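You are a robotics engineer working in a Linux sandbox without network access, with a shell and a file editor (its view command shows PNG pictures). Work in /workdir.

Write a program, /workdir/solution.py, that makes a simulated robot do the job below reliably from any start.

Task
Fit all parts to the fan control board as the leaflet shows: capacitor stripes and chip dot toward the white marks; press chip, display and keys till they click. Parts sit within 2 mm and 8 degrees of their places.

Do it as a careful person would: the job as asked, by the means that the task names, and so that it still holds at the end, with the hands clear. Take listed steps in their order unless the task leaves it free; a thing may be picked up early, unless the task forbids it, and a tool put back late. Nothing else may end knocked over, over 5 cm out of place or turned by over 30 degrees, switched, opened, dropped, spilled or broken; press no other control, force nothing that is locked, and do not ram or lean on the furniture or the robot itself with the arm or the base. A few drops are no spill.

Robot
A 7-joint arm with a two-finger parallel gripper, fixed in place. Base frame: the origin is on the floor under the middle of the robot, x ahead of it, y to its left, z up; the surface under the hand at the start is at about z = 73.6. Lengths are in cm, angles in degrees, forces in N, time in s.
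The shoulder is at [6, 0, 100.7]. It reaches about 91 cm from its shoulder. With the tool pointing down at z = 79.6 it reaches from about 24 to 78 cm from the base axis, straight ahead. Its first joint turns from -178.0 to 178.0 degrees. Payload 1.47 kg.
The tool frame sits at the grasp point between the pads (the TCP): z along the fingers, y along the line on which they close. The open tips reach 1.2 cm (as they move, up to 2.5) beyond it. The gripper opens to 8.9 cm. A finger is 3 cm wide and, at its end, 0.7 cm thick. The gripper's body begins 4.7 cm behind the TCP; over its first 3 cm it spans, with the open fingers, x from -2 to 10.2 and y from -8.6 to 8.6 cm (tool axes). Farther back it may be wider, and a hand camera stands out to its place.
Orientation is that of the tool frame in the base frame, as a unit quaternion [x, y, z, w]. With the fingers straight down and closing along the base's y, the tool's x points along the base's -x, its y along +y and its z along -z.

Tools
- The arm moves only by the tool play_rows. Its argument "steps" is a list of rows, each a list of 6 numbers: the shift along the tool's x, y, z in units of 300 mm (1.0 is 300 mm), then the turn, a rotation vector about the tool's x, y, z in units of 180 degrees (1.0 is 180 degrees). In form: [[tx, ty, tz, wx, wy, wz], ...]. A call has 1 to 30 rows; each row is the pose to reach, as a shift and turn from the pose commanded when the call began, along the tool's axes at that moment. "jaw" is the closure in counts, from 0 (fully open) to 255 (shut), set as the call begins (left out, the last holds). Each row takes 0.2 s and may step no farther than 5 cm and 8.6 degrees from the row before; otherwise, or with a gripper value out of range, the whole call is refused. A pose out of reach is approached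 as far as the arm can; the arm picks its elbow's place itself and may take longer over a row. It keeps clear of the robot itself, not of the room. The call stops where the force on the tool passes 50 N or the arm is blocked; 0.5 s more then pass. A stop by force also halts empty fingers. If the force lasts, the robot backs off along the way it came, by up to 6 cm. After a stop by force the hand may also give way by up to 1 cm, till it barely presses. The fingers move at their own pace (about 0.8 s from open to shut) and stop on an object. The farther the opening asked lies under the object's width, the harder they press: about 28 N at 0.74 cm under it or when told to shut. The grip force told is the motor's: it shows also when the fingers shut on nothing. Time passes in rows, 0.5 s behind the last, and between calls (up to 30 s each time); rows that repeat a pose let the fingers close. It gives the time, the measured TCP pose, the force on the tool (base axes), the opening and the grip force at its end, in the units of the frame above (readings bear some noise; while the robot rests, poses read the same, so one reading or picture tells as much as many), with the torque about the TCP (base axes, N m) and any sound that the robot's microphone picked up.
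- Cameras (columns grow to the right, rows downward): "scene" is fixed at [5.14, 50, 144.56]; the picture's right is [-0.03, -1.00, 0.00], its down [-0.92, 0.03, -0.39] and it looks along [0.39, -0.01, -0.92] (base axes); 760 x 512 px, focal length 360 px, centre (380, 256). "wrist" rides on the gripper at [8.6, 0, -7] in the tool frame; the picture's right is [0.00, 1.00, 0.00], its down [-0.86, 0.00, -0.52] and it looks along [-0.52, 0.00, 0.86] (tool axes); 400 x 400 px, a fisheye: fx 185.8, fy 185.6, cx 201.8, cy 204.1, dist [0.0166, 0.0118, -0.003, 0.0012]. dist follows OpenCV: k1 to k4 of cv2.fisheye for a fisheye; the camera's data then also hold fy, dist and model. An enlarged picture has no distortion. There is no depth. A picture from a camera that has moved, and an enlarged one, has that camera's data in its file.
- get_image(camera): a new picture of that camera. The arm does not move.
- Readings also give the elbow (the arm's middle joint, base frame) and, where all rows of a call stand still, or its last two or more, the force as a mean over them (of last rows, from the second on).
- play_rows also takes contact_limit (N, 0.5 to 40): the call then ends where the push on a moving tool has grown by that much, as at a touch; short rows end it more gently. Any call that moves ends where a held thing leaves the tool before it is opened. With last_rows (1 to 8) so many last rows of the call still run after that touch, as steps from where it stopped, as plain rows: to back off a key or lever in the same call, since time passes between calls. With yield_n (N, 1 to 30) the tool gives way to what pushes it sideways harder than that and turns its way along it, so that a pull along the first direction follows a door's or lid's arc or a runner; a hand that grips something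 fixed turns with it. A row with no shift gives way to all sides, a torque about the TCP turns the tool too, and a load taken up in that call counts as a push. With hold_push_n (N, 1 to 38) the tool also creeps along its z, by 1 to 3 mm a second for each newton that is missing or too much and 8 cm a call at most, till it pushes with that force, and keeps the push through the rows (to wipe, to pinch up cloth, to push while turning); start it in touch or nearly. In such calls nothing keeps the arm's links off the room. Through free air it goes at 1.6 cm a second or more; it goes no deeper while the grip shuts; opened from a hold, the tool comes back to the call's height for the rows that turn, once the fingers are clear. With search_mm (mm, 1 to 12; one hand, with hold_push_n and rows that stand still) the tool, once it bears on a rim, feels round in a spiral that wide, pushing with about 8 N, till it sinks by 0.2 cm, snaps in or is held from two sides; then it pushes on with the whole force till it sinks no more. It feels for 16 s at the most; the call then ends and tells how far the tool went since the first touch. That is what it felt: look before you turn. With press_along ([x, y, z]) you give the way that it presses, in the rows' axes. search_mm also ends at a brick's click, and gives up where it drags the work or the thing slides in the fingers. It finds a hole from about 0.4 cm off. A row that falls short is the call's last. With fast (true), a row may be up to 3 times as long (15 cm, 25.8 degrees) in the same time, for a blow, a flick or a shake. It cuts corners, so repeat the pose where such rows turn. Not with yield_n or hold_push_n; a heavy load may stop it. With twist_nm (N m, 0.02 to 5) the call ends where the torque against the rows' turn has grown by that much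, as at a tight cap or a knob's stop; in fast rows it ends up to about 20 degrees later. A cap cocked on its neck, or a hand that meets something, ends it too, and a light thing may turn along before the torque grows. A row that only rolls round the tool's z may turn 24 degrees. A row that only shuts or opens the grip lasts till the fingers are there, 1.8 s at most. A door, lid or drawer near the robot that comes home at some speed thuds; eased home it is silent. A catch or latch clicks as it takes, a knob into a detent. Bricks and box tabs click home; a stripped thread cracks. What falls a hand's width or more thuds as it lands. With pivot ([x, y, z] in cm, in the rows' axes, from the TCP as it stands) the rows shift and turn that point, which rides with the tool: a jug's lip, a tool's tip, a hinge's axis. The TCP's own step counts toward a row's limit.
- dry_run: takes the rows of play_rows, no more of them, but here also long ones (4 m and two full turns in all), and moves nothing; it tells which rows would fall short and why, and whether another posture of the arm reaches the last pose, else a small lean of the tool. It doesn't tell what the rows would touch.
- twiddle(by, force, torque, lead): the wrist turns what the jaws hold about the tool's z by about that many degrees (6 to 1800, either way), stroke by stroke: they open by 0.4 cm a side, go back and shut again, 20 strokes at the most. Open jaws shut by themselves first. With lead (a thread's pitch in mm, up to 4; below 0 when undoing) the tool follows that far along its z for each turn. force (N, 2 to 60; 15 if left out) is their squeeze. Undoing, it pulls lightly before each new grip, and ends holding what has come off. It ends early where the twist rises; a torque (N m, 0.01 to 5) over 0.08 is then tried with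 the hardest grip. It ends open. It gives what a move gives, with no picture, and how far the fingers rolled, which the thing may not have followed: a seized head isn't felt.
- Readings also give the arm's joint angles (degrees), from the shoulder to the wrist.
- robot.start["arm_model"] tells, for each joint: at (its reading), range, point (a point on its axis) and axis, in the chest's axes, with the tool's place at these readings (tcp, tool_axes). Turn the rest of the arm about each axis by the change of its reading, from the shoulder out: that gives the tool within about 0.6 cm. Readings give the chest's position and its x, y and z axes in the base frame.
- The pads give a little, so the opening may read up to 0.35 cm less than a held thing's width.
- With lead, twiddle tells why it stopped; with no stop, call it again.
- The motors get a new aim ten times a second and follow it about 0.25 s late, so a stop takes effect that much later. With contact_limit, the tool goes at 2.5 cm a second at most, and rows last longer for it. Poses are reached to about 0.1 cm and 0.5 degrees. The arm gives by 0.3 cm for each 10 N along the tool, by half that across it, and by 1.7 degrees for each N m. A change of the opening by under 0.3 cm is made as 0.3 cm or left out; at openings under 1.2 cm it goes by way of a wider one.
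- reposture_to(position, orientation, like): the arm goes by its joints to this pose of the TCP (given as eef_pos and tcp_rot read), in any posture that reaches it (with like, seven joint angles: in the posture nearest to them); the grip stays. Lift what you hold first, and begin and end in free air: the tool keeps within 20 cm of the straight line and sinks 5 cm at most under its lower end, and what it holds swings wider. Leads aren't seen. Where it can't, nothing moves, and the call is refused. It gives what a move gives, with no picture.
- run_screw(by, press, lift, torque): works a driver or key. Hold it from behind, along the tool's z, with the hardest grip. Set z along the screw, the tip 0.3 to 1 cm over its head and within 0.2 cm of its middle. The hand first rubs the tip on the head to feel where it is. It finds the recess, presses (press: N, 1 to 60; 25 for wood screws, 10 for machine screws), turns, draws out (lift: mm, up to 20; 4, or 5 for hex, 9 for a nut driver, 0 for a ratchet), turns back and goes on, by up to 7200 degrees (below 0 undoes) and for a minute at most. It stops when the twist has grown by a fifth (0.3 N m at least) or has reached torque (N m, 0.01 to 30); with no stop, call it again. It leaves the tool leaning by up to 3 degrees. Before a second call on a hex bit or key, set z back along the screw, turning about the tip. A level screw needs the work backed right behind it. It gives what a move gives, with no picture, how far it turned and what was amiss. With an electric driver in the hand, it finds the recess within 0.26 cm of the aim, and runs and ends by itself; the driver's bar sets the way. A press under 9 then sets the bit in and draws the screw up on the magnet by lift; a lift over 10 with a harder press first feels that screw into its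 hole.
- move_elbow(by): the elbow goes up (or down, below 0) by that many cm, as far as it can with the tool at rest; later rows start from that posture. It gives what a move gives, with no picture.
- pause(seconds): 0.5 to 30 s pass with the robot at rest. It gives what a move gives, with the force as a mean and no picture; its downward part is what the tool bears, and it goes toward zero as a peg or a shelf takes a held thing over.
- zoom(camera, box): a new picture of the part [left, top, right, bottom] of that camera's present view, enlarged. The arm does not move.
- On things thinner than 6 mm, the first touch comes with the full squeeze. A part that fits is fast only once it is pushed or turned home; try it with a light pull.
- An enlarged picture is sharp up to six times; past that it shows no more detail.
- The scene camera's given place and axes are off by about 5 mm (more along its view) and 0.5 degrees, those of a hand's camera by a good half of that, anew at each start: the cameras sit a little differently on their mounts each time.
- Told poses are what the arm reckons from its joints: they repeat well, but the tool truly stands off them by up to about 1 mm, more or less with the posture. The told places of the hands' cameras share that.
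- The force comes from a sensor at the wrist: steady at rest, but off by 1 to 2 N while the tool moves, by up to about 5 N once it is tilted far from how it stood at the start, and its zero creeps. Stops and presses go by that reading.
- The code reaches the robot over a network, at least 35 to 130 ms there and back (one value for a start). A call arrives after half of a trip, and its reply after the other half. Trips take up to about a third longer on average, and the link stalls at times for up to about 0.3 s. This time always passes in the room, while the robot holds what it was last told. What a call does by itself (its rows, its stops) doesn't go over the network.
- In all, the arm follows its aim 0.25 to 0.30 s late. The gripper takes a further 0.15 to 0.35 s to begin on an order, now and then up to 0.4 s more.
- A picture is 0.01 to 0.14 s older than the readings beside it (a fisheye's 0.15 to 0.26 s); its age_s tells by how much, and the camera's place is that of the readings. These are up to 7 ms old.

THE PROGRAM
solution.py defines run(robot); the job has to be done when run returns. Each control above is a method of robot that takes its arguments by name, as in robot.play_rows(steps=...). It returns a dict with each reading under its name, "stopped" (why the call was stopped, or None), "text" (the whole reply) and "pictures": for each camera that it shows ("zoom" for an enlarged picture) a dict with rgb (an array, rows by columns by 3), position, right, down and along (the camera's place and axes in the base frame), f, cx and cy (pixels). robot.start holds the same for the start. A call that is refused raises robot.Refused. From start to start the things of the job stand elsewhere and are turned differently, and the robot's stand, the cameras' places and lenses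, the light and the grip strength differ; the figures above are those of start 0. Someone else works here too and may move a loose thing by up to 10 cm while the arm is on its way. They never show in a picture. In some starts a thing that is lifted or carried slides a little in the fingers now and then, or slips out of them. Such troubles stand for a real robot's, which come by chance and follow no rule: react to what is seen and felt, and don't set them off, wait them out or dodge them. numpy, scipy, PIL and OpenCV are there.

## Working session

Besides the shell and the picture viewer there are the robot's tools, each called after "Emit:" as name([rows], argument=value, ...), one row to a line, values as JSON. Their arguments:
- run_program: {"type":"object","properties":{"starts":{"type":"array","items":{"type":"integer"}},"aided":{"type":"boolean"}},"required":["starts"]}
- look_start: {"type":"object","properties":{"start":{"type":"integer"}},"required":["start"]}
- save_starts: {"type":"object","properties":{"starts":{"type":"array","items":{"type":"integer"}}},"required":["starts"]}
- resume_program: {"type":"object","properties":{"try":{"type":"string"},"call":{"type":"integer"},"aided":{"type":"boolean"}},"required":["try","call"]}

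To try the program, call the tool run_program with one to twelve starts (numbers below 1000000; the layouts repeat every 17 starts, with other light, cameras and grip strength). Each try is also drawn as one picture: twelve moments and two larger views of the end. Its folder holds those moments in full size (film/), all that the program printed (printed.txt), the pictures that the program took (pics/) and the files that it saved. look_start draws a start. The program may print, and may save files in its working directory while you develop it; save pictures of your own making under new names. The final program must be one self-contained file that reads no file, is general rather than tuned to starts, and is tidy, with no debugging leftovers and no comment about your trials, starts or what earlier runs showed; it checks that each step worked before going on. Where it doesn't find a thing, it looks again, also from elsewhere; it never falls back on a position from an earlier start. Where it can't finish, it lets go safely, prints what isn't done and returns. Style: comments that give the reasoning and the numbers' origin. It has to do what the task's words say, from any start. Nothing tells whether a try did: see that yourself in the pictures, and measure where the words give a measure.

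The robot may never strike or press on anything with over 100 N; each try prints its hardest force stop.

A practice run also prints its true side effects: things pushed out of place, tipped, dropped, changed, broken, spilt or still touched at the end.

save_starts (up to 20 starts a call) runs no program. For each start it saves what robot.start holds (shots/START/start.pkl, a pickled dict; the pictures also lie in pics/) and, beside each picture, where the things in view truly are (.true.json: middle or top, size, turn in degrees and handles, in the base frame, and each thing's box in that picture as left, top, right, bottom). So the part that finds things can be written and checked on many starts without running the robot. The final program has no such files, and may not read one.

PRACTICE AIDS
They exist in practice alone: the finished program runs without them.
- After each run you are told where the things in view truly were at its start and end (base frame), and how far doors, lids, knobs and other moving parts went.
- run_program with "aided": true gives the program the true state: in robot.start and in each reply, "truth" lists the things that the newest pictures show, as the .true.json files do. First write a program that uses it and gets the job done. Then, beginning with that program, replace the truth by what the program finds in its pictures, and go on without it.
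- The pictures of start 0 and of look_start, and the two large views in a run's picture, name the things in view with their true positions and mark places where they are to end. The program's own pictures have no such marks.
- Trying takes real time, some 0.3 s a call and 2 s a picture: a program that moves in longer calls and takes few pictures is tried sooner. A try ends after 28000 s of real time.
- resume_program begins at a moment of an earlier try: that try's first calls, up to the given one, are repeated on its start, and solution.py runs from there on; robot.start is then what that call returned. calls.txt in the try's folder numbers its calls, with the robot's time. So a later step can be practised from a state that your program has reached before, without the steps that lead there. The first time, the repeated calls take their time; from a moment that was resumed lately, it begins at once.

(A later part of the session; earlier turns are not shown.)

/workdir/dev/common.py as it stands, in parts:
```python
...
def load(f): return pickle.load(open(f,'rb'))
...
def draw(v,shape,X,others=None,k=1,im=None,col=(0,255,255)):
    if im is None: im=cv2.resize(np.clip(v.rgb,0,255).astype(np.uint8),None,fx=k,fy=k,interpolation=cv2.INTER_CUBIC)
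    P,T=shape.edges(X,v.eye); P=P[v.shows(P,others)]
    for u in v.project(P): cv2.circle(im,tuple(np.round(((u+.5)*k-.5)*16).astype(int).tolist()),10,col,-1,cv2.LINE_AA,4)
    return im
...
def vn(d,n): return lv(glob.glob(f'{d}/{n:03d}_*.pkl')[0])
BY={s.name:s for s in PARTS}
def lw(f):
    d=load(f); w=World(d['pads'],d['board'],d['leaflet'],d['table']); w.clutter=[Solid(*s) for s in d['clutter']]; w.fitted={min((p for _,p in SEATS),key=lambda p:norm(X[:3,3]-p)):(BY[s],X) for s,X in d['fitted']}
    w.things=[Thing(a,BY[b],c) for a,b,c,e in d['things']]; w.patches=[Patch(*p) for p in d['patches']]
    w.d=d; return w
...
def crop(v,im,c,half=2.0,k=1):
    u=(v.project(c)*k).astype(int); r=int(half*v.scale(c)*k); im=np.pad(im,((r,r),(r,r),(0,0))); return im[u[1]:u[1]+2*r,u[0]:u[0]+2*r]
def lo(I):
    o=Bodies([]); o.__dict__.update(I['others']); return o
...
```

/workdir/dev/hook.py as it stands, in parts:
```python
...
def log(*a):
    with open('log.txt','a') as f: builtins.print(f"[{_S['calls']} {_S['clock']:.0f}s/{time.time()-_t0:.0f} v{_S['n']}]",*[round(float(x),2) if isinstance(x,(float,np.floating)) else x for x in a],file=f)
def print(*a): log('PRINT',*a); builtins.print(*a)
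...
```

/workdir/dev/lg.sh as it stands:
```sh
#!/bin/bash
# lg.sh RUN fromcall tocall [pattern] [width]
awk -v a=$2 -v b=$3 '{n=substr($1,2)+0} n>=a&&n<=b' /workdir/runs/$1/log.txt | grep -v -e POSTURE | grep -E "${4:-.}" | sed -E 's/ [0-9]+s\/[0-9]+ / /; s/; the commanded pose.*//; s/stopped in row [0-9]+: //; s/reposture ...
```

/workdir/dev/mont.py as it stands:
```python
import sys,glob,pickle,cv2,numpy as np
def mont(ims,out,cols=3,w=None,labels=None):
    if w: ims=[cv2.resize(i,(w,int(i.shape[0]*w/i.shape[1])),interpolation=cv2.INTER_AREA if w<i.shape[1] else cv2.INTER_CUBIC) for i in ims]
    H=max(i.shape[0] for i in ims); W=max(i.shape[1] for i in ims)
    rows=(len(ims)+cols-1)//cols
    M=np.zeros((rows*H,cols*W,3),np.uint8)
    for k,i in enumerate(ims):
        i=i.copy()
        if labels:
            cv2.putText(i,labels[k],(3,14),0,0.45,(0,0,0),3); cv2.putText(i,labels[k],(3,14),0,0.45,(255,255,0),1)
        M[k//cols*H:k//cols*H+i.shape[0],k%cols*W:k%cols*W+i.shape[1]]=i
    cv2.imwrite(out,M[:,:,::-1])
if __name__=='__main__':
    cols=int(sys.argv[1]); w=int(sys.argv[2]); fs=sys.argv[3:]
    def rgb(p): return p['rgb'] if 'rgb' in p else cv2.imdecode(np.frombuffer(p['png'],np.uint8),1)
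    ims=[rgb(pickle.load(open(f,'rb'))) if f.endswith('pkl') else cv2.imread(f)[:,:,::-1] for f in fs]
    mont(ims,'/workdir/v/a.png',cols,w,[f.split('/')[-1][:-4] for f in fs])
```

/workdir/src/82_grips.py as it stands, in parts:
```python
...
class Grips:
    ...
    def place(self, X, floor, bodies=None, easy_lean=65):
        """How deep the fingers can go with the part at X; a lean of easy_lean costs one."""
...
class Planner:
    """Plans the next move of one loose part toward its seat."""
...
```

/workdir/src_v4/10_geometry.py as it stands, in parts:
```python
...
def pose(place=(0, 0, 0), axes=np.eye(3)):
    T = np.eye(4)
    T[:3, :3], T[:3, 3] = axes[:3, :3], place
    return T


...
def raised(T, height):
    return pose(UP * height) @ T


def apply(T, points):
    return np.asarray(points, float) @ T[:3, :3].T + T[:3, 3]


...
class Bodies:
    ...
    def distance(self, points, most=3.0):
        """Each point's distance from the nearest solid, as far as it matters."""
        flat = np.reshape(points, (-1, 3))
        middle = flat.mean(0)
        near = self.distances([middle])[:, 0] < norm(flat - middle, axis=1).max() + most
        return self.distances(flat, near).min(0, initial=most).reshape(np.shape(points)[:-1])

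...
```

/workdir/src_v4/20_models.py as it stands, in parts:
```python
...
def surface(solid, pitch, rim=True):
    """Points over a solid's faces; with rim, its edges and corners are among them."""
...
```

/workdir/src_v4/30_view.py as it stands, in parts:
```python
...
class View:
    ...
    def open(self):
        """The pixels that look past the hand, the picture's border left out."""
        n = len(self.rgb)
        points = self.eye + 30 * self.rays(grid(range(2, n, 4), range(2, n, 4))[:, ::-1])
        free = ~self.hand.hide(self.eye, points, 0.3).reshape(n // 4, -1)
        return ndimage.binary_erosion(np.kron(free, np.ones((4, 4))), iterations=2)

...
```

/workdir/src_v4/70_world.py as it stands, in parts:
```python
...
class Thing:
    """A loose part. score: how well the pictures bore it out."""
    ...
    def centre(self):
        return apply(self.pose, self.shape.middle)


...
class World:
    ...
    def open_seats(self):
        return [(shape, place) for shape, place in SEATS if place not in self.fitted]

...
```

```bash
cd /workdir && for d in runs/029_*; do awk '/===== chip/,/===== white/' $d/log.txt | grep "plan" | head -1 | sed -E 's/.* plan/plan/; s/  +/ /g' | cut -c1-90; done; cd dev; cat > p5.py <<'E'
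from common import *
for f in sys.argv[1:]:
    w=lw('../runs/'+f); name,X=w.d['thing']; shape=BY[name]; seat=[p for s,p in w.open_seats() if s is shape][0]
    t=Thing(1,shape,X); P=Planner(w,t,seat,[]); G=P.grips
    print(f,name,'z over floor',X[2,3]-P.floor)
    A=G.place(X,P.floor,P.bodies); S=G.place(raised(P.seats[0],.1),w.board[2,3],P.bodies,38)
    for n in np.flatnonzero((G.axes[:,2,2]<-.99)&(G.widths<2)):
        print(G.axes[n][:,2],A.depths[n].round(2),S.depths[n].round(2))
E
python3 p5.py 029_start50/p0345.pk
cd ..; python3 - <<'E'
import glob,re,collections,numpy as np
D=collections.defaultdict(list)
for f in glob.glob('runs/029*/log.txt'):
    for l in open(f):
        if '=====' in l: name=l.split('===== ')[1].split(' (')[0]
        m=re.findall(r'\[([-\d. ]+)\]',l)
        if ' top ' in l and m: top=float(m[0].split()[2])
        if ' pressed ' in l: D[name].append((top,float(m[0].split()[2]),float(m[1].split()[2]),np.hypot(*map(float,m[1].split()[:2]))))
for k,v in D.items():
    v=np.array(v); print(k[:8],len(v),*[np.percentile(v[:,i],[0,10,50,90,100]).round(2 if i<2 else 0) for i in range(4)])
E
```

```text
plan r57 t0 -> seat c2.3 w1.4 lean0/0 tip[-0. 0. 0.1] y[0. 1. 0.]
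plan r58 t90 -> t90 [34.25 33.49 74.68] c1.7 w3.7 lean20/20 tip[0. 0. 1.5] y[-1. -0. 0.]
plan r54 t0 -> seat c2.3 w1.4 lean0/0 tip[-0. 0. 0.1] y[0. 1. 0.]
plan r37 t90 -> t90 [ 37.32 -44.27 74.7 ] c1.7 w3.7 lean20/20 tip[ 0. -0. -1.] y[1. 0. 0.]
plan r53 t0 -> seat c2.3 w1.4 lean0/0 tip[-0. 0. 0.1] y[0. 1. 0.]
plan r62 t0 -> seat c2.3 w1.4 lean0/0 tip[-0. 0. 0.1] y[0. 1. 0.]
plan r60 t0 -> seat c2.3 w1.4 lean0/0 tip[-0. 0. 0.1] y[0. 1. 0.]
plan r64 t0 -> seat c2.3 w1.4 lean0/0 tip[-0. 0. 0.1] y[0. 1. 0.]
plan r50 t0 -> seat c2.3 w1.4 lean0/0 tip[-0. 0. 0.1] y[0. 1. 0.]
plan r43 t0 -> seat c1.9 w1.4 lean0/0 tip[-0. 0. 0.1] y[0. 1. 0.]
plan r56 t0 -> t0 [32.54 32.54 74.43] c1.4 w1.4 lean0/0 tip[-0.3 -0. 0. ] y[ 0. -1. 0.]
plan r50 t0 -> seat c3.2 w1.4 lean5/5 tip[ 0.6 -0. 0.3] y[0. 1. 0.]
029_start50/p0345.pk chip z over floor -0.026219563963252313
[ 0.  0. -1.] [0.09 0.09 0.09 0.09 0.09 0.09 0.09 0.09 0.09] [0.27 0.27 0.27 0.27 0.27 0.27 0.27 0.27 0.27]
[-0.087  0.    -0.996] [-0.14 -0.12 -0.09 -0.06 -0.04 -0.01  0.02  0.04  0.07] [0.11 0.11 0.11 0.11 0.13 0.15 0.18 0.2  0.23]
[ 0.087  0.    -0.996] [ 0.07  0.04  0.02 -0.01 -0.04 -0.06 -0.09 -0.12 -0.14] [0.23 0.2  0.18 0.15 0.13 0.11 0.11 0.11 0.11]
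display 12 [0.1  0.1  0.12 0.13 0.13] [-0.05 -0.05 -0.02 -0.    0.01] [15. 18. 25. 29. 29.] [ 5.  8.  8. 10. 10.]
chip 11 [0.09 0.09 0.12 0.13 0.13] [-0.05 -0.05 -0.03 -0.01 -0.01] [20. 22. 29. 34. 37.] [ 6.  7. 10. 10. 11.]
white ke 35 [-0.01  0.01  0.12  0.15  0.16] [-0.03 -0.02  0.    0.11  0.14] [ 8. 10. 12. 14. 16.] [3. 4. 5. 6. 7.]
red key 12 [0.02 0.04 0.13 0.15 0.16] [-0.03 -0.02 -0.01 -0.    0.02] [ 8. 10. 11. 14. 17.] [4. 4. 4. 5. 6.]
terminal 12 [-0.02 -0.02 -0.01  0.01  0.02] [-0.03 -0.03 -0.02 -0.01 -0.01] [22. 22. 25. 26. 28.] [ 7.  7.  8.  9. 10.]
buzzer 11 [-0.02 -0.02  0.    0.01  0.01] [-0.05 -0.05 -0.03 -0.02 -0.02] [22. 23. 23. 28. 28.] [ 8.  8.  8.  9. 10.]
relay 34 [-0.03 -0.01  0.02  0.17  0.5 ] [-0.05 -0.03 -0.01  0.01  0.44] [22. 23. 26. 28. 42.] [ 6.  7.  9. 10. 11.]
purple c 24 [-0.03 -0.01 -0.    0.02  0.02] [-0.04 -0.04 -0.02  0.    0.  ] [22. 23. 25. 27. 28.] [ 7.  7.  8.  9. 10.]
brown ca 22 [-0.03 -0.02  0.    0.02  0.02] [-0.04 -0.03 -0.02  0.01  0.01] [22. 22. 24. 27. 28.] [ 7.  7.  8.  9. 10.]
choke 11 [-0.02 -0.02  0.    0.01  0.02] [-0.03 -0.02 -0.01  0.    0.01] [22. 23. 25. 27. 28.] [ 8.  8.  9. 10. 10.]
cooler 11 [-0.04 -0.01  0.    0.01  0.02] [-0.05 -0.02 -0.01  0.    0.01] [23. 23. 25. 28. 28.] [ 8.  8.  9.  9. 10.]
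transfor 11 [-0.03 -0.02  0.    0.01  0.02] [-0.03 -0.03 -0.01  0.01  0.01] [22. 24. 24. 27. 27.] [ 8.  8.  9. 10. 10.]
yellow c 7 [-0.03 -0.02 -0.01  0.01  0.02] [-0.05 -0.05 -0.02 -0.01  0.  ] [23. 23. 25. 27. 27.] [7. 7. 9. 9. 9.]
grey cap 9 [-0.02 -0.01 -0.01  0.01  0.02] [-0.03 -0.03 -0.02  0.01  0.02] [22. 23. 25. 27. 28.] [7. 8. 8. 9. 9.]
```

```bash
cd /workdir && F='s/ [0-9]+s\/[0-9]+ / /; s/  +/ /g; s/; the commanded.*//; s/ capacitor//; s/(^|[^0-9])0\./\1./g; s/([0-9][0-9]\.[0-9])[0-9]/\1/g'; dev/lg.sh 029_start50 469 560 "id|plan|PRINT|conf" 120 | head -16; echo; grep -m14 -E "survey|display|chip|plan" runs/029_start40/log.txt | sed -E "$F" | cut -c1-120; echo;  grep -m16 -E "survey|display|chip|plan" runs/029_start37/log.txt | sed -E "$F" | cut -c1-120
```

```text
469 v193] id [190, 191, 192] [42.4 25.1 74.6] .62 chip True T[-.09 .02 .4] tilt 180/2 yaw 0
473 v194] confirm [-. -.05 .01] rate .52 T[-.09 .08 .4] tilt 180/2 yaw -0
478 v194] PRINT chip: the fingers missed it
489 v197] id [194, 195, 196] [42.4 25.6 74.7] .42 chip False T[6.8 5.01 1.25] tilt 180/43 yaw 102
498 v200] id [194, 195, 196, 197, 198, 199] [42.4 25.6 74.7] .44 chip True T[6.76 4.73 .97] tilt 180/137 yaw -78
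498 v200] PRINT chip: no grip suits the chip
507 v203] id [200, 201, 202] [41.6 24.8 74.3] .39 chip True T[7.75 3.58 1.21] tilt 180/8 yaw -169
516 v206] id [200, 201, 202, 203, 204, 205] [41.6 24.8 74.3] .38 chip False T[7.08 4.99 1.57] tilt 180/180 yaw 102
516 v206] PRINT chip: no grip suits the chip
525 v209] id [206, 207, 208] [41.3 24.7 74.3] .39 chip True T[7.81 3.6 1.13] tilt 180/6 yaw -168
534 v212] id [206, 207, 208, 209, 210, 211] [41.3 24.7 74.3] .39 chip True T[7.8 3.62 1.39] tilt 180/0 yaw -168
534 v212] PRINT chip: no grip suits the chip
543 v215] id [212, 213, 214] [40.8 25.8 74.5] .38 chip False T[8.48 .74 1.83] tilt 180/84 yaw -166
552 v218] id [212, 213, 214, 215, 216, 217] [40.8 25.8 74.5] .38 chip False T[7.16 4.95 1.58] tilt 180/180 yaw 102
552 v218] PRINT chip: no grip suits the chip
552 v218] PRINT GIVEUP chip

[91 v49] survey 24 patches 0 things
[91 v49] ===== display (-10.3, -3.6, .58)
[146 v69] id [66, 67, 68] [ 43.1 -15.3 73.9] .6 chip False T[-1.17 33.5 .96] tilt 0/180 yaw 93
[155 v72] id [66, 67, 68, 69, 70, 71] [ 43.1 -15.3 73.9] .6 chip False T[ 3.65 32.9 .94] tilt 0/180 yaw 93
[155 v72] id [66, 67, 68, 69, 70, 71] [ 43.9 -15.5 73.9] .66 chip False T[ 2.84 33.7 .2 ] tilt 0/90 yaw 93
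[155 v72] id [66, 67, 68, 69, 70, 71] [ 45.1 -15.6 73.9] .7 display False T-
[155 v72] id [66, 67, 68, 69, 70, 71] [ 44.8 -15.6 73.9] .73 chip True T[-1.19 33.5 1.04] tilt 0/0 yaw 93
[155 v72] id [66, 67, 68, 69, 70, 71] [ 45.1 -15.8 73.9] .63 chip False T[-2.95 34.4 .66] tilt 0/90 yaw 93
[205 v91] id [88, 89, 90] [25.5 20.5 73.9] .46 display False T-
[217 v94] id [88, 89, 90, 91, 92, 93] [25.5 20.5 73.9] .34 display False T-
[232 v101] id [94, 97, 99] [43.0 19.3 75.3] .68 chip True T[-.02 -.02 -.09] tilt 0/1 yaw -0
[232 v101] id [96, 98, 100] [43.4 24.6 75.3] .72 display True T-
[303 v128] id [125, 126, 127] [ 59.6 -24.5 73.9] .14 display False T-
[324 v134] PRINT display: no grip suits the display

[91 v49] survey 27 patches 0 things
[91 v49] ===== display (-10.3, -3.6, .58)
[102 v54] id [49, 51, 52] [63.8 13.9 74.2] .74 chip False T[-37.4 40.9 1.43] tilt 0/81 yaw 90
[111 v57] id [49, 51, 52, 54, 55, 56] [63.8 13.9 74.2] .44 chip False T[-34.8 42.5 .7 ] tilt 0/110 yaw -90
[111 v57] id [49, 51, 52, 54, 55, 56] [64.2 14.0 74.2 ] .24 chip True T[-37.4 41.2 -1.72] tilt 0/88 yaw 130
[211 v102] id [99, 100, 101] [53.6 32.6 73.9] .73 display False T-
[221 v105] id [99, 100, 101, 102, 103, 104] [53.6 32.6 73.9] .64 chip True T[-25.8 22.4 .25] tilt 0/90 yaw -83
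[221 v105] id [99, 100, 101, 102, 103, 104] [53.7 32.6 73.9] .62 chip True T[-22.2 24.9 .43] tilt 0/90 yaw -83
[221 v105] id [99, 100, 101, 102, 103, 104] [54.7 33.2 73.9] .62 chip True T[-28.5 20.6 .39] tilt 0/90 yaw 97
[221 v105] id [99, 100, 101, 102, 103, 104] [54.2 32.8 73.9] .61 chip False T[-28.7 21. .38] tilt 0/90 yaw 97
[242 v114] id [108, 111, 113] [26.9 55.9 75.3] .69 chip True T[ .11 -.07 -.06] tilt 0/0 yaw -0
[265 v125] id [119, 122, 124] [23.4 59.8 75.3] .74 display True T-
[335 v150] plan r62 t0 -> seat c.9 w1.9 lean0/0 tip[-. . .] y[. 1. .]
[381 v157] ===== chip (-5.4, -3.6, .5)
[381 v157] plan r58 t90 -> t90 [34.2 33.4 74.6] c1.7 w3.7 lean20/20 tip[. . 1.5] y[-1. -. .]
[385 v158] PRINT chip: it is not where it was seen
```

```bash
cd /workdir && cat src/40_fit.py src/45_identify.py; cat dev/t2.py; ls runs/029_start40/i066* runs/029_start37/i049* runs/029_start37/i099* runs/029_start44/i212* runs/029_start50/i19*
```

```text
# ---------------------------------------------------------------------------
# Fitting shapes to pictures
# ---------------------------------------------------------------------------

def trace_edges(view, points, tangents, reach):
    """Look across each expected edge for a real one, mostly within reach (cm).

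    Gives the normals in the picture, the offsets along them in pixels, and how
    clear each edge is (0 to 1).
    """
    pixels = view.project(points)
    normals = unit(view.project(points + 0.01 * tangents) - pixels) @ [[0, 1], [-1, 0]]
    sigma = max(reach * view.scale(points[0]), 1.0)
    steps = np.arange(-np.ceil(2.5 * sigma), np.ceil(2.5 * sigma) + 1)
    slope = view.slope_across(pixels[:, None] + steps[:, None] * normals[:, None], normals)
    clear = slope ** 2 / (slope ** 2 + (2.5 * view.grain) ** 2)
    peak = (slope[:, 1:-1] >= slope[:, :-2]) & (slope[:, 1:-1] > slope[:, 2:])
    best = (peak * (clear * np.exp(-0.5 * (steps / sigma) ** 2))[:, 1:-1]).argmax(1)
    rows = np.arange(len(points))
    a, b, c = (slope[rows, best + k] for k in range(3))
    offsets = steps[best + 1] + np.clip((c - a) / (2 * (2 * b - a - c) + 1e-6), -0.5, 0.5)
    return normals, offsets, clear[rows, best + 1] * peak[rows, best], sigma


def seen_edges(shape, X, views, others):
    for view in views:
        points, tangents = shape.edges(X, view.eye)
        seen = view.shows(points, others)
        if seen.sum() > 2:
            yield view, points[seen], tangents[seen]


def edge_marks(shape, X, views, others=None):
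    """For each edge point that should be visible: how well the pictures bear it out (0 to 1),
    and how much of its length shows. Five blanks go first, so that a few points prove little."""
    found = [np.zeros((2, 5))]
    for view, points, tangents in seen_edges(shape, X, views, others):
        _, offsets, clear, sigma = trace_edges(view, points, tangents, 0.27 * shape.pitch)
        found.append([clear * np.exp(-0.5 * (offsets / sigma) ** 2),
                      norm(np.cross(tangents, unit(points - view.eye)), axis=1)])
    return np.hstack(found)


def edge_support(shape, X, views, others=None):
    return edge_marks(shape, X, views, others)[0].mean()


def refine(shape, X, views, slack, axes=np.eye(3), others=None, reach=0.1):
    """Pull a pose onto the edges in the pictures.

    slack: how far the pose may plausibly be off, as three shifts and three turns
    about the given axes.
    """
    slack, total = np.r_[slack[:3], np.radians(slack[3:])], np.zeros(6)
    for reach in np.geomspace(reach, 0.2 * shape.pitch, 7):
        middle = apply(X, shape.middle)
        rows = []
        for view, points, tangents in seen_edges(shape, X, views, others):
            normals, offsets, clear, sigma = trace_edges(view, points, tangents, reach)
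            moved = view.project(points + 0.01 * np.eye(3)[:, None]) - view.project(points)
            push = (moved * normals).sum(2).T / 0.01
            lever = np.cross(points - middle, push)
            if shape.round:
                lever -= np.outer(lever @ X[:3, 2], X[:3, 2])  # edges tell little of its roll
            rows.append(np.c_[np.c_[push @ axes, lever @ axes, offsets] / sigma, clear])
        if not rows:
            break
        rows = np.vstack(rows)
        slopes, offsets, clear = rows[:, :6], rows[:, 6], rows[:, 7]
        step = np.zeros(6)
        for _ in range(4):
            weighted = slopes.T * clear / (1 + 2 * (offsets - slopes @ step) ** 2)
            step = np.linalg.solve(weighted @ slopes + np.diag(slack ** -2.0),
                                   weighted @ offsets - total / slack ** 2)
        total += step
        X = pose(middle + axes @ step[:3], rot(np.degrees(axes @ step[3:]))) @ pose(-middle) @ X
    return X


# ---------------------------------------------------------------------------
# Telling which part lies somewhere, and how
# ---------------------------------------------------------------------------

# Each colour's tones (brightness against the picture's median) and their spreads.
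COLOURS = {
    "black": ((-1.0, 0.02, 0.02), (0.35, 0.06, 0.10)),
    "iron": ((-0.7, 0.05, -0.03), (0.40, 0.10, 0.13)),
    "grey": ((-0.4, -0.01, 0.07), (0.33, 0.05, 0.07)),
    "glass": ((-0.4, 0.03, 0.05), (0.60, 0.06, 0.07)),
    "metal": ((-0.35, 0.01, -0.01), (0.50, 0.06, 0.08)),
    "silver": ((0.15, 0.0, 0.04), (0.30, 0.06, 0.08)),
    "white": ((0.1, 0.05, -0.03), (0.35, 0.08, 0.07)),
    "red": ((-0.7, 0.95, 0.02), (0.35, 0.25, 0.20)),
    "copper": ((-1.15, 0.76, -0.5), (0.40, 0.22, 0.32)),
    "brown": ((-1.05, 0.27, -0.1), (0.35, 0.11, 0.13)),
    "yellow": ((-0.35, 0.15, -0.88), (0.40, 0.09, 0.30)),
    "green": ((-0.75, -0.53, -0.36), (0.35, 0.20, 0.15)),
    "blue": ((-0.45, -0.36, 0.52), (0.40, 0.20, 0.15)),
    "purple": ((-0.75, 0.35, 0.45), (0.35, 0.15, 0.18)),
}
SURE, LIKELY = 0.48, 0.36  # parts score over 0.5; knots, print and folds of cloth under 0.35
SEATED = 0.22  # among its neighbours on the board a part scores over 0.3, an empty seat 0.1
Match = namedtuple("Match", "score shape pose way_is_clear", defaults=[False])


def likeness(found, colours):
    """From 1 where tones are those of the named colours, to 0."""
    mean, spread = np.array([COLOURS[name] for name in colours]).transpose(1, 0, 2)
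    return 1 / (1 + ((((found - mean) / spread) ** 2).sum(-1) / 5) ** 3)


def colour_support(shape, X, views, others):
    found = [np.zeros(1)]
    for view in views:
        points, colours = shape.skin(X, view.eye)
        seen = view.shows(points, others)
        if seen.any():
            found.append(likeness(view.tones_at(points[seen]), colours[seen]))
    return np.concatenate(found).mean()


def print_support(shape, X, views, others):
    """How well the shades on the part agree with its marks: summed correlations."""
    score = 0.0
    for view, (points, shades, faint) in product(views, shape.prints):
        seen = (view.shows(apply(X, points), others)
                & ~shape.bodies.hide(apply(inv(X), view.eye), points, -0.02))
        if seen.sum() > 10:
            found = view.tones_at(apply(X, points[seen]))[:, 0]
            expected = shades[seen] - shades[seen].mean()
            agreement = np.mean(found * expected) / np.hypot(found.std(), faint)
            score += (agreement - 0.25 * expected.std()) / shades.std()  # a missing mark counts against
    return score


def pin_support(shape, X, views, others):
    """Above zero if the pins show where they should, below if they are missing there."""
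    score = 0.0
    for view, pin in product(views, shape.pins):
        points = pin.centre + np.outer(np.linspace(-0.2, 0.15, 6), UP)
        hidden = shape.bodies.hide(apply(inv(X), view.eye), points, 0.06)
        points = apply(X, points)
        aside = np.cross(X[:3, 2], unit(points[0] - view.eye))  # short for a pin seen end on
        left, on, right = sample(view.streaks, view.project(
            points + np.outer([-0.15, 0, 0.15], unit(aside))[:, None]))
        seen = view.shows(points, others) & ~hidden
        score += np.mean((on - np.minimum(left, right) - 0.2) * seen) * norm(aside)
    return score


def aligned(shape, X, views, others):
    """The views, each shifted to fit the part: the arm's told poses are off by up to 0.1 cm."""
    views = [copy(view) for view in views]
    for view in views:
        sight = rot(swing(UP, X[:3, 3] - view.eye + 1e-3))
        Y = refine(shape, X, [view], [0.1, 0.1, 0.001, 0.01, 0.01, 0.01], sight, others, 0.07)
        view.set_camera(pose((X - Y)[:3, 3]) @ view.camera)
    return views


def way_round(shape, X, views, others, hard_floor):
    """The likeliest of the poses that have the same outline, and whether it clearly leads."""
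    def merit(Y):
        return pin_support(shape, Y, views, others) + print_support(shape, Y, views, others)

    if shape.round and shape.pins and 0.3 < X[2, 2] < 0.95:
        # Tipped, it stands on its rim and both pins.
        return X @ spin(heading(X[2]) + 90), True
    flips = [X, X @ pose(2 * shape.middle, turns(0, 180))][:1 + shape.reversible]
    flips = [Y for Y in flips if apply(Y, UP * shape.foot)[2] > hard_floor - 0.25] or flips
    poses = [Y @ spin(roll) for Y in flips for roll in range(0, shape.period or 1, 6 if shape.round else 180)]
    merits = np.array([merit(Y) + 0.35 * Y[2, 2] for Y in poses])  # parts seldom stand on their heads
    X = poses[merits.argmax()]
    lead = merits.max() - merits[[shape.misfit(X, Y) > 15 for Y in poses]].max(initial=-9)
    if shape.round and shape.pins:
        X = max((X @ spin(roll) for roll in np.arange(-4.5, 5, 1.5)), key=merit)
    return X, lead > 0.25 or X[2, 2] > 0.95  # upright, it shows no more from elsewhere


def stances(shape, sunk):
    """One rest for each way of lying that looks different; also with its pins sunk, if asked."""
    found = {}
    for X, _ in [(pose(), 90)] * bool(sunk) + shape.rests:
        key = np.round([X[2, 2], X[2, 3] / 2, abs(X[2, 0]) * (not shape.round)], 1)
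        found.setdefault(tuple(key), X)
    return list(found.values())


class Search:
    """Slides a part's edges over views of a patch, at every yaw."""

    SCALE = 12  # pixels per cm

    def __init__(self, views, cells):
        """cells: points on the ground; the part's middle lies over one of them, or nearly."""
        self.centre = cells.mean(0) + 0.8 * UP
        reach = min(np.abs(cells - self.centre)[:, :2].max() + 0.8, 5.0)
        self.steps = round(reach * self.SCALE)
        steps = np.arange(-self.steps, self.steps + 1) / self.SCALE
        self.shifts = grid(-steps, steps, [0])[:, [1, 0, 2]]
        self.allowed = norm((self.centre + self.shifts[:, None] - cells)[..., :2], axis=2).min(1) < 0.8
        self.tones = np.array([view.tones_at(self.centre + self.shifts[self.allowed])
                               for view in views])
        self.flats = [view.from_above(self.centre, reach + 3.5, self.SCALE) for view in views]
        self.windows = []
        for flat in self.flats:
            n = len(flat.valid)
            pixels = grid(range(n), range(n))[:, ::-1].reshape(n, n, 2)
            slopes = np.array([flat.slope_across(pixels, np.tile(normal[:2], (n, 1)))
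                               for normal in ring(np.arange(8) * 22.5)], np.float32) ** 2
            maps = [blur(m * flat.valid, 0.7) for m in slopes / (slopes + (4 * flat.grain) ** 2)]
            self.windows.append(np.lib.stride_tricks.sliding_window_view(
                np.array(maps), [len(steps)] * 2, (1, 2)))

    def may_be(self, shape):
        """Whether 0.15 square cm of the patch have the colour of the part's bulk."""
        colour = max(shape.solids, key=lambda solid: solid.half.prod()).colour
        return (likeness(self.tones, [colour]) > 0.6).sum(1).mean() > 0.15 * self.SCALE ** 2

    def slide(self, shape, X):
        total = count = 0
        for flat, windows in zip(self.flats, self.windows):
            points, tangents = shape.edges(X, flat.eye)
            points, tangents = (a[::len(a) // 100 + 1] for a in (points, tangents))
            pixels = flat.project(points)
            ways = heading((flat.project(points + 0.01 * tangents) - pixels).T)
            u, v = np.clip(np.round(pixels).astype(int) - self.steps, 0, windows.shape[1] - 1).T
            total = total + windows[np.round(ways / 22.5 + 4).astype(int) % 8, v, u].sum(0)
            count += len(points)
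        scores = total.ravel() * self.allowed / count
        return Match(scores.max(), shape, pose(self.shifts[scores.argmax()]) @ X)

    def matches(self, shape, floor, sunk):
        """The best rough pose for each of the part's stances."""
        for stance in stances(shape, sunk):
            span = 360 if abs(stance[2, 2]) < 0.99 else 1 if shape.round else 180
            tried = []
            for yaw in range(0, span, 9):
                X = spin(yaw) @ stance
                X[:3, 3] += [*(self.centre - apply(X, shape.middle))[:2], floor]
                tried.append(self.slide(shape, X))
            yield max(tried, key=lambda match: match.score)


def fit_lying(shape, X, views, others):
    """A part's exact pose; it may lean on something or hang in the foam, if that fits better."""
    # The two edges of a flange, 0.3 cm apart, are easily taken for each other, and fins fit
    # anywhere along their length.
    starts = [X @ pose(UP * z) for z in ((0, -0.3, 0.3) if shape in (CHOKE, COOLER) else (0,))]
    X = max((refine(shape, Y, views, [0.3, 0.3, 0.1, 0.01, 0.01, 8], others=others) for Y in starts),
            key=lambda Y: edge_support(shape, Y, views, others))
    free = refine(shape, X, views, [0.3, 0.3, 0.3, 10, 10, 8], others=others, reach=0.15)
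    better = edge_support(shape, free, views, others) > 1.1 * edge_support(shape, X, views, others)
    X = free if better and angle_between(free[2, :3], X[2, :3]) > 3 else X
    if shape.round and angle_between(X[:3, 2], UP) < 9:  # its rounded rim makes it seem to lean
        return pose(apply(X, shape.middle), turns(2, heading(X[:3, 0]))) @ pose(-shape.middle)
    return X


def rate(shape, X, views, others):
    return edge_support(shape, X, views, others) * colour_support(shape, X, views, others) ** 0.5


def stands_right(shape, X, views, others):
    """Whether the views show a part in its seat, and its marks not on the wrong side."""
    views = aligned(shape, X, views, others)
    lead = print_support(shape, X, views, others) - print_support(shape, X @ spin(180), views, others)
    return rate(shape, X, views, others) > SEATED and lead > -0.5


def identify(views, cells, floors, others, shapes):
    """The part that a patch most likely is. floors: heights, each with whether it takes pins."""
    search = Search(views, cells)
    rough = [(match, floor - 9 * sunk) for shape in filter(search.may_be, shapes)
             for floor, sunk in floors for match in search.matches(shape, floor, sunk)]
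    rough.sort(key=lambda entry: -entry[0].score * colour_support(*entry[0][1:3], views, others) ** 0.5)
    found = [Match(0.0, None, None)]
    for match, hard_floor in rough[:5]:
        shape, X = match.shape, fit_lying(match.shape, match.pose, views, others)
        X, sure = way_round(shape, X, aligned(shape, X, views, others), others, hard_floor)
        X = fit_lying(shape, X, views, others)
        score = rate(shape, X, aligned(shape, X, views, others), others)
        found.append(Match(score * (0.9 if X[2, 2] < -0.9 else 1), shape, X, sure))  # seldom upside down
    return max(found, key=lambda match: match.score)
from common import *
d='../runs/'+sys.argv[1]; rows=[]
for f in sys.argv[2:]:
    I=load(glob.glob(f'{d}/i{f}*.pk')[0]); sc,n,X,cl=I['m']; sh=BY[n]; print(sc,n,cl,X[:3,:3].round(2).tolist())
    for k in I['views']:
        v=vn(d,k); c=apply(X,sh.middle); h=sh.radius+.5
        rows.append(np.vstack([cv2.resize(crop(v,im,c,h),(260,260),interpolation=cv2.INTER_CUBIC) for im in (u8(v.rgb*1.3),draw(v,sh,X))]))
while len(rows)%6 and len(rows)>6: rows.append(0*rows[0])
cv2.imwrite('../v/a.png',np.vstack([np.hstack(rows[i:i+6]) for i in range(0,len(rows),6)])[...,::-1])
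runs/029_start37/i049_3_85.pk
runs/029_start37/i049_6_55.pk
runs/029_start37/i049_6_85.pk
runs/029_start37/i099_3_226.pk
runs/029_start37/i099_6_109.pk
runs/029_start37/i099_6_140.pk
runs/029_start37/i099_6_177.pk
runs/029_start37/i099_6_226.pk
runs/029_start40/i066_3_246.pk
runs/029_start40/i066_6_123.pk
runs/029_start40/i066_6_148.pk
runs/029_start40/i066_6_201.pk
runs/029_start40/i066_6_246.pk
runs/029_start40/i066_6_92.pk
runs/029_start44/i212_3_57.pk
runs/029_start50/i190_3_154.pk
runs/029_start50/i194_3_616.pk
runs/029_start50/i194_6_616.pk
```

```bash
cd /workdir/dev && cat > t6.py <<'E'
from common import *
rows=[]
for a in sys.argv[1:]:
    r,f=a.split(':'); d='../runs/'+r; I=load(glob.glob(f'{d}/i{f}*.pk')[0]); sc,n,X,cl=I['m']; sh=BY[n]; o=lo(I)
    P=apply(X,np.vstack([surface(s,.3) for s in sh.solids if s.centre[2]>0])); print(a,n,round(sc,2),'depth',o.distance(P).min().round(2))
    ims=[]
    for k in I['views'][:2]:
        v=vn(d,k); c=apply(X,sh.middle)
        ims.append(cv2.resize(crop(v,draw(v,sh,X),c,4),(230,230),interpolation=cv2.INTER_AREA))
    rows.append(np.vstack(ims))
cv2.imwrite('../v/a.png',np.hstack(rows)[...,::-1])
E
python3 t6.py 029_start37:049_3 029_start37:099_3 029_start40:066_3 029_start44:212_3 029_start50:190_3 029_start50:194_3; cat ../src/60_furniture.py ../src/64_patches.py
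```

```text
029_start37:049_3 chip 0.74 depth -0.85
029_start37:099_3 display 0.73 depth -0.54
029_start40:066_3 chip 0.6 depth -0.2
029_start44:212_3 grey capacitor 0.72 depth -0.71
029_start50:190_3 chip 0.62 depth -0.05
029_start50:194_3 chip 0.42 depth -0.42


# ---------------------------------------------------------------------------
# Finding the pads, the board and the leaflet in wide views (about 2 pixels per cm)
# ---------------------------------------------------------------------------

PAD_SPACING = 52


def pink(rgb):
    return tones(rgb) @ np.float32([-0.5, 3, 4])


def orange(rgb):
    return tones(rgb) @ np.float32([0, 2, -1.5])


def printed(rgb):
    """Dark print on a pale ground."""
    paper = tones(cv2.morphologyEx(rgb, cv2.MORPH_CLOSE, np.ones((7, 7))))
    return paper @ np.float32([1, -2, 2]) + np.minimum(8 * (paper - tones(rgb))[..., 0], 2.5)


def plain(rgb):
    """Bright and even, as neither the floor nor the shade beside the table is."""
    return 2 * tones(cv2.morphologyEx(rgb, cv2.MORPH_OPEN, np.ones((9, 9))))[..., 0]


def level_poses(frame, places, yaws):
    """Every pairing of places (x, y) and yaws in a frame."""
    T = np.tile(np.eye(4), (len(places), len(yaws), 1, 1))
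    T[..., :3, :3], T[..., :2, 3] = turns(2, yaws), places[:, None]
    return frame @ T.reshape(-1, 4, 4)


def outline_scores(views, trait, shape, poses, gap):
    """For each pose: how much more of a trait lies just inside the shape's top than around it."""
    face, out = shape.solids[0], ring(np.repeat([0, 90, 180, 270], 4))
    along = np.cross(UP, out) * np.tile(spaced(1, 0.5), 4)[:, None]
    rim = face.centre + (UP + out + along) * face.half
    points = np.vstack([rim - gap * out, rim + gap * out])
    images = [np.where(view.open, blur(trait(view.rgb), gap), np.float32("nan")) for view in views]
    scores = []
    for some in np.array_split(poses, len(poses) // 9000 + 1):
        placed = points @ some[:, :3, :3].transpose(0, 2, 1) + some[:, None, :3, 3]
        total = count = 0
        for view, image in zip(views, images):
            inside, outside = np.split(sample(image, np.clip(view.project(placed), -9, 9999)), 2, 1)
            total = total + np.nan_to_num(np.tanh(inside - outside))
            count = count + np.isfinite(inside - outside)
        sides = (total / np.maximum(count, 1)).reshape(-1, 4, 4).mean(2)
        scores.append(0.7 * sides.mean(1) + 0.3 * sides.min(1))
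    return np.concatenate(scores)


def find_outline(views, trait, shape, poses, stance=np.eye(4)):
    """A big flat thing's pose and score: the likeliest rough poses are fitted to the edges."""
    scores = outline_scores(views, trait, shape, poses @ stance, 2.0)
    steps, found = np.arange(-2, 2.1, 0.5), []
    for _ in range(5):
        rough = poses[scores.argmax()]
        scores[norm((poses - rough)[:, :2] * [15, 0, 0, 1], axis=(1, 2)) < 3.5] = -1
        near = level_poses(rough, grid(steps, steps), np.arange(-4.5, 5, 1.5)) @ stance
        X = near[outline_scores(views, trait, shape, near, 1.0).argmax()]
        X = refine(shape, X, views, [2, 2, 0.5, 0.01, 0.01, 5], reach=shape.pitch * 1.2)
        found.append((X, outline_scores(views, trait, shape, X[None], 1.5)[0]
                      * edge_support(shape, X, views)))
    return max(found, key=lambda entry: entry[1])


def find_board(views, bench):
    """The board's pose, but for a half turn."""
    steps = np.arange(-16, 17, 2.0)
    board, score = find_outline(views, orange, BOARD, level_poses(
        raised(bench, BOARD_HEIGHT), grid(steps, steps), np.arange(0, 180, 6)))
    if score < 0.1:
        raise Trouble("the board is not in sight")
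    return board


def same_way(X, known):
    """A pose, given a half turn if that makes it point as the known one does."""
    return X @ spin(180 * (X[:3, 0] @ known[:3, 0] < 0))


def find_furniture(views, height):
    """Poses of the two pads, the board between them, the leaflet behind it and the table."""
    benches = np.concatenate([
        level_poses(pose([*SHOULDER[:2], height]) @ spin(azimuth),
                    grid(np.arange(22, 72, 2.5), [0]), np.arange(-130, -49, 5))
        for azimuth in np.arange(-70, 111, 3)])
    sides = [pose([side * PAD_SPACING / 2, 0, 0]) for side in (-1, 1)]
    scores = [outline_scores(views, pink, PAD, benches @ side, 2.0) for side in sides]
    bench = benches[(sum(scores) + np.minimum(*scores)).argmax()]
    steps = np.arange(-10, 11, 2.0)
    pads, scores = zip(*(find_outline(views, pink, PAD, level_poses(
        bench @ side, grid(steps, steps), np.arange(-24, 25, 6))) for side in sides))
    if min(scores) < 0.12:
        raise Trouble("the two foam pads are not in sight")
    bench = bench_frame(pads)
    leaflet, score = find_outline(views, printed, LEAFLET, level_poses(
        bench, grid(1.5 * steps, steps + 21), np.arange(-24, 25, 4)), LEAFLET_STANCE)
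    if score < 0.06:
        raise Trouble("the leaflet is not in sight")
    table, _ = find_outline(views, plain, TABLE, level_poses(
        bench, grid(np.arange(-24, 25, 2), steps + 14), np.arange(-8, 9, 2)))
    return list(pads), find_board(views, bench), leaflet, table


def bench_frame(pads):
    """On the table midway between the pads, x along the table to the right."""
    left, right = (X[:3, 3] for X in pads)
    return pose((left + right) / 2) @ spin(heading(right - left))


# ---------------------------------------------------------------------------
# Finding what lies about: patches that differ from the ground in every view of them
# ---------------------------------------------------------------------------

CELL = 0.2
# Differences in tone that count as one unit of contrast. Brightness counts least: shadows.
CONTRAST = np.float32([0.45, 0.11, 0.18])


def disc(diameter):
    n = max(1, round(diameter)) | 1
    return cv2.getStructuringElement(cv2.MORPH_ELLIPSE, (n, n))


def ground_labels(view, world, screens):
    """For every second pixel: 1 for the table, 2 for foam, 3 for the board, 0 for all else."""
    n = len(view.rgb) // 2
    ways = 200 * view.rays(grid(range(n), range(n))[:, ::-1] * 2 + 0.5)
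    share = np.minimum(screens.entries(view.eye, view.eye + ways).min(0), 1)
    heights = (view.eye[2] + share * ways[:, 2] - world.table[2, 3]).reshape(n, n)
    labels = np.zeros((n, n), np.uint8)
    for label, height in enumerate((0, PAD.height, BOARD_HEIGHT), 1):
        level = (np.abs(heights - height) < 0.01) & view.open[::2, ::2]
        labels[cv2.erode(level.astype(np.uint8), disc(3)) > 0] = label
    return labels


def contrast_image(view, labels):
    """How much each pixel differs from the median of its ground within some 4 cm."""
    small = cv2.resize(view.rgb, labels.shape, interpolation=cv2.INTER_AREA)
    # Black and white in equal shares drop out of a median.
    filler = (np.indices(labels.shape).sum(0) % 2 * 255)[..., None]
    ground = np.full_like(small, np.nan)
    for label in np.unique(labels[labels > 0]):
        mine = labels == label
        mixed = np.where(mine[..., None], np.clip(small, 0, 255), filler).astype(np.uint8)
        ground[mine] = cv2.medianBlur(mixed, 51)[mine]
    ground = cv2.resize(ground, view.rgb.shape[:2], interpolation=cv2.INTER_NEAREST)
    return norm((tones(blur(view.rgb, 0.8)) - tones(ground)) / CONTRAST, axis=2)


def plan_samples(views, images, points):
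    """What each image shows at the points; not a number where it shows nothing."""
    return np.array([cv2.remap(image, np.clip(view.project(points), -9, 999).astype(np.float32),
                               None, cv2.INTER_NEAREST, borderValue=np.nan)
                     for view, image in zip(views, images)])


def table_plan(world, cell):
    half = TABLE.half - 1.0
    xs, ys = spaced(half[0], cell), spaced(half[1], cell)
    return apply(world.table, grid(xs, ys, [0])).reshape(len(xs), len(ys), 3)


def find_clutter(views, world):
    """Drums over big things that are bluer than wood, such as a cloth, taken to be heaps."""
    screens = Bodies(world.furniture(clutter=False) + world.seated())
    plan, images = table_plan(world, 0.5), []
    for view in views:
        table = np.kron(ground_labels(view, world, screens) == 1, np.ones((2, 2), bool))
        blue = tones(blur(view.rgb, 1.5)) @ np.float32([-0.15, -1, 1])
        blue = blue > (np.median(blue[table]) if table.any() else 0) + 0.35
        blue = ndimage.binary_fill_holes(ndimage.binary_closing(blue & table, disc(5)))
        images.append(np.where(table, blue, np.nan))
    mask = np.fmin.reduce(plan_samples(views, images, plan + 0.5 * UP)) > 0
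    mask = ndimage.binary_fill_holes(ndimage.binary_closing(mask, disc(5)))
    mask = ndimage.binary_propagation(ndimage.binary_erosion(mask, disc(13)),
                                      mask=ndimage.binary_opening(mask, disc(5)))
    depth = 0.5 * ndimage.distance_transform_edt(mask)
    drums, cells = [], apply(inv(world.table), plan)
    for inset, height in ((0.0, 2.5), (1.5, 5.5), (3.5, 8.5)):
        bare = depth > inset + 0.6
        while bare.any():
            # The biggest drum inside the heap that covers the deepest bare cell.
            gaps = norm(cells - cells.reshape(-1, 3)[(depth * bare).argmax()], axis=2)
            k = (depth * (gaps < depth - inset - 0.3)).argmax()
            centre, radius = cells.reshape(-1, 3)[k], depth.flat[k] - inset
            drums.append(drum(2 * radius + 1, 0, height, None, *centre[:2]))
            bare &= norm(cells - centre, axis=2) > radius + 0.5
    return drums


def find_patches(views, world, on_board):
    """The patches on the table. The board's own marks and glare are among them if asked."""
    screens, plan = Bodies(world.furniture() + world.seated()), table_plan(world, CELL)
    plan[..., 2] = world.floor(plan).reshape(plan.shape[:2])
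    labels = [ground_labels(view, world, screens) % (4 if on_board else 3) for view in views]
    images = [contrast_image(*both) for both in zip(views, labels)]
    # Every part fills its plan at this height, also one that stands on its pins.
    samples = plan_samples(views, images, plan + 0.55 * UP)
    contrast = np.nan_to_num(np.fmin.reduce(samples))
    # Closing bridges print and fins; opening drops slits, grain and rims.
    contrast = cv2.morphologyEx(contrast, cv2.MORPH_CLOSE, disc(3))
    contrast = cv2.morphologyEx(contrast, cv2.MORPH_OPEN, np.ones((3, 3)))
    labels, count = ndimage.label(
        contrast > np.maximum(0.9, 0.3 * cv2.dilate(contrast, disc(1.6 / CELL))))
    patches, heaps = [], Bodies([(world.table, world.clutter)])
    for label in range(1, count + 1):
        mine = labels == label
        if 0.6 < mine.sum() * CELL ** 2 < 30:
            # Slivers are mostly rims of the furniture: every part is over 1 cm across.
            girth = min(1.0, ndimage.distance_transform_edt(mine).max() * CELL / 0.6)
            hem = heaps.distance(plan[mine] + UP).mean() < 1.5
            patches.append(Patch(plan[mine], np.nanmean(samples[:, mine]) * girth ** 2 / (1 + 3 * hem)))
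    return patches
```

View /workdir/v/a.png

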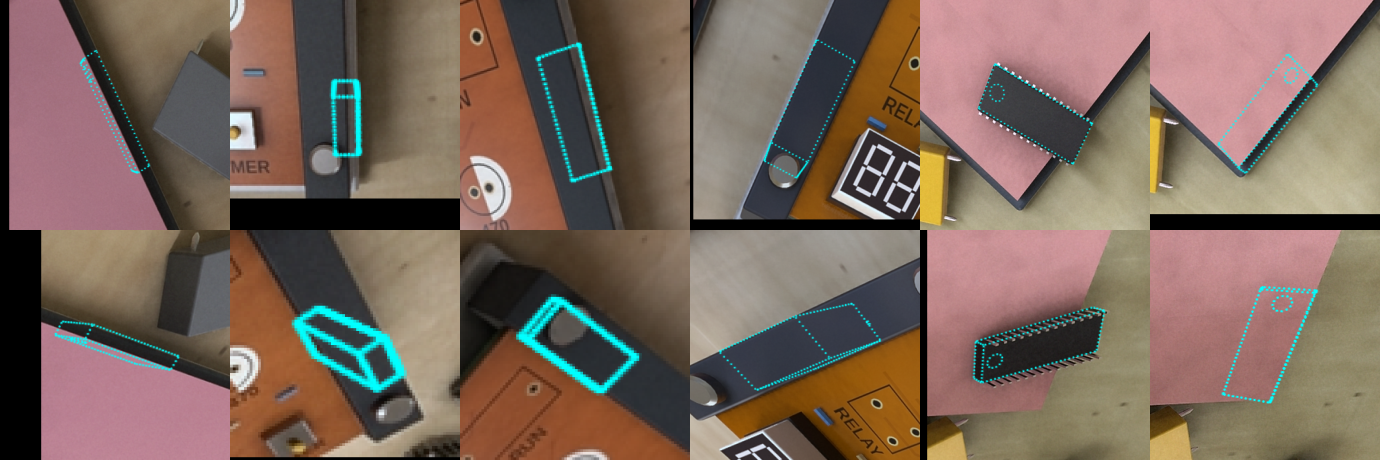

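```bash
cd /workdir && cat > dev/tr.sh <<'E'
#!/bin/bash
# tr.sh RUN pattern before after [max]
grep -v POSTURE /workdir/runs/$1/log.txt | grep -m${5:-1} -B$3 -A$4 -E "$2" | sed -E 's/ [0-9]+s\/[0-9]+ / /; s/; the commanded pose.*//; s/stopped in row [0-9]+: //; s/reposture_to it found no way there; nothing moved//; s/  +/ /g; s/\[ /[/g; s/ \]/]/g; s/(^|[^0-9])0\./\1./g; s/([0-9][0-9]\.[0-9])[0-9]/\1/g; s/ capacitor//; s/id \[([0-9]+)[^]]*\]/id \1/' | cut -c2-125
E
chmod +x dev/tr.sh; dev/tr.sh 029_start34 "not stand" 7 4; echo; dev/tr.sh 029_start34 "held like" 5 0 2; echo;  dev/tr.sh 029_start40 "missed" 3 2; echo; dev/tr.sh 029_start41 "missed" 3 2
```

```text
475 v159] load [.02 .01 .01] [-. -. .] w 1.2 20.4 sup .54 T-
478 v159] tap [.09 .01 .19] [-.03 . 5.4]
480 v159] pushed [.42 .26 .07] [.3 1. 11.2]
482 v160] load [.04 -. .04] [. -. -.] w 1.25 20.7 sup .59 T-
483 v160] eased [.24 .23 .13] [1.21 2.62 3.65]
488 v161] board True [.01 .01 .] .01
489 v162] seat [.02 .05 -.04] 3.36 .21 T-
489 v162] PRINT white key: it does not stand in its seat
493 v164] board True [-.03 .02 .] .04
511 v171] id 168 [35.5 34.7 77.1] .65 white key True T-
511 v171] plan r47 t90 -> t90 [16.9 35.6 74.7] c1.1 w1.1 lean0/0 tip[-.1 .3 .6] y[-. . 1.]
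515 v172] confirm [-.02 . -.] rate .65 T-

1070 v261] confirm [.04 -.01 .] rate .61 T[-.06 -.02 .09] tilt 90/90 yaw -0
1078 v262] load [-.01 -.04 .] [. -. .] w 1.6 19.2 sup .74 T[-. -.03 .08] tilt 90/90 yaw 0
1081 v263] load [-.01 .02 -.05] [-. 3. .] w 1.6 19.4 sup .75 T[-.1 -.12 .03] tilt 0/3 yaw -2
1082 v264] board True [.07 -.04 .] -.04
1085 v265] load [-. .03 -.01] [-. . .] w 1.6 19.1 sup .75 T[-.08 -.14 .02] tilt 3/0 yaw -2
1085 v265] PRINT brown: held like this, it cannot reach its seat
-
1195 v292] load [. .03 .] [. . -.] w 1.55 20.3 sup .54 T[-.1 -.07 -.08] tilt 86/90 yaw -1
1208 v295] id 292 [69.2 18.3 74.1] .56 brown True T[-.03 -.03 .06] tilt 90/90 yaw 0
1208 v295] plan r66 t90 -> seat c5.8 w1.6 lean55/35 tip[.1 -.7 1.7] y[-.98 -.21 -.]
1212 v296] confirm [-. -.02 .] rate .62 T[-.02 -.01 .06] tilt 90/90 yaw -0
1220 v297] load [-. -.01 .] [-. . -1.] w 1.55 18.9 sup .6 T[.06 -.05 .05] tilt 90/90 yaw -0
1220 v297] PRINT brown: held like this, it cannot reach its seat

1107 v267] ===== choke (-2.7, 3.6, 0)
1107 v267] plan r37 t90 -> seat c4.0 w1.5 lean65/25 tip[-.3 -.6 1.] y[-.91 .41 -.]
1113 v268] confirm [.05 -.09 .] rate .74 T[.01 .15 -.09] tilt 90/90 yaw -0
1118 v268] PRINT choke: the fingers missed it
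1130 v271] id 268 [29.8 28.5 73.9] .67 choke True T[.02 .01 -.09] tilt 90/90 yaw 1
1130 v271] plan r40 t90 -> t90 [32.9 42.1 74.7] c1.1 w1.5 lean0/0 tip[. .6 1.] y[1. -. .]

1256 v287] ===== yellow (-6.3, 3.6, 0)
1256 v287] plan r60 t90 -> t90 [10.4 64.4 74.7] c.8 w2.6 lean0/0 tip[-. -.4 .9] y[1. -. .]
1260 v288] confirm [.06 -.01 .01] rate .83 T[-.08 -.08 -.02] tilt 90/90 yaw 0
1265 v288] PRINT yellow: the fingers missed it
1276 v291] id 288 [13.1 59.7 74.1] .11 cooler False T[55.4 -34.9 -.37] tilt 90/90 yaw -32
1289 v296] board True [.17 .14 -.] .4
```

```bash
cd /workdir && dev/tr.sh 029_start49 "after pressing" 11 12; echo; dev/tr.sh 029_start49 "===== transf" 0 200 | grep -E "=====|review|PRINT|plan|id " | head -32
```

```text
891 v259] board True [-.03 .01 .] -.0
894 v260] load [.03 .03 .03] [-. -. .] w 1.55 16.7 sup .87 T[-.06 .12 .11] tilt 1/0 yaw 1
897 v260] tap [.08 .11 .39] [-.42 -.98 4.74]
900 v260] tap [-.04 .1 .39] [-1.64 -.61 6.15]
906 v260] pushed [-.09 .27 -.45] [.75 1.75 17.1]
908 v261] load [.25 -.01 .56] [. 1. .] w 1.55 16.1 sup .76 T[-.2 .17 .44] tilt 1/2 yaw -0
909 v261] eased [.15 .25 .1] [-.74 .64 9.64]
914 v262] board True [.02 . -.] -.0
915 v263] seat [-.19 .18 .45] 1.12 .71 T[.05 .25 .55] tilt 0/0 yaw 0
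919 v263] top [.09 .01 .5]
929 v263] pressed [.18 .16 .44] [-2.94 -5.43 41.7] False
931 v263] PRINT relay: after pressing, its top is +.44 cm off
936 v265] board True [.02 .01 -.] .01
954 v272] id 269 [37.9 48.6 77.2] .77 relay True T[-.04 -.02 .05] tilt 0/0 yaw 0
954 v272] plan r58 t0 -> seat c.9 w1.6 lean0/0 tip[-. . .5] y[. 1. .]
958 v273] confirm [-.02 -.01 .] rate .82 T[-.03 -.01 .05] tilt 0/0 yaw 0
966 v274] load [-.02 .03 -.01] [-. . -.] w 1.55 17.0 sup .85 T[-.04 .05 .01] tilt 0/0 yaw -0
969 v275] load [.01 .02 .01] [-. -. .] w 1.55 16.6 sup .84 T[.03 .02 -.01] tilt 0/0 yaw 0
970 v276] board True [-. .01 .] -.01
973 v277] load [.08 -.05 -.08] [. -. -.] w 1.55 16.6 sup .87 T[-.1 .09 .11] tilt 0/0 yaw 0
976 v277] tap [-.02 .08 .4] [-.44 -.85 4.8]
979 v277] tap [.04 .05 .36] [-.36 -2.38 6.59]
982 v277] pushed [.05 .01 .05] [-4.37 -7.15 21.6]
984 v278] load [.05 . .05] [-. -. .] w 1.55 17.1 sup .86 T[-.06 .09 .16] tilt 0/1 yaw 0

3633 v1104] ===== transformer (1.3, 3.6, 0)
3633 v1104] plan r79 t0 -> seat c1.4 w3.2 lean20/20 tip[. .4 1.1] y[1. -. .]
3688 v1117] PRINT Not fitted: yellow, brown capacitor
```

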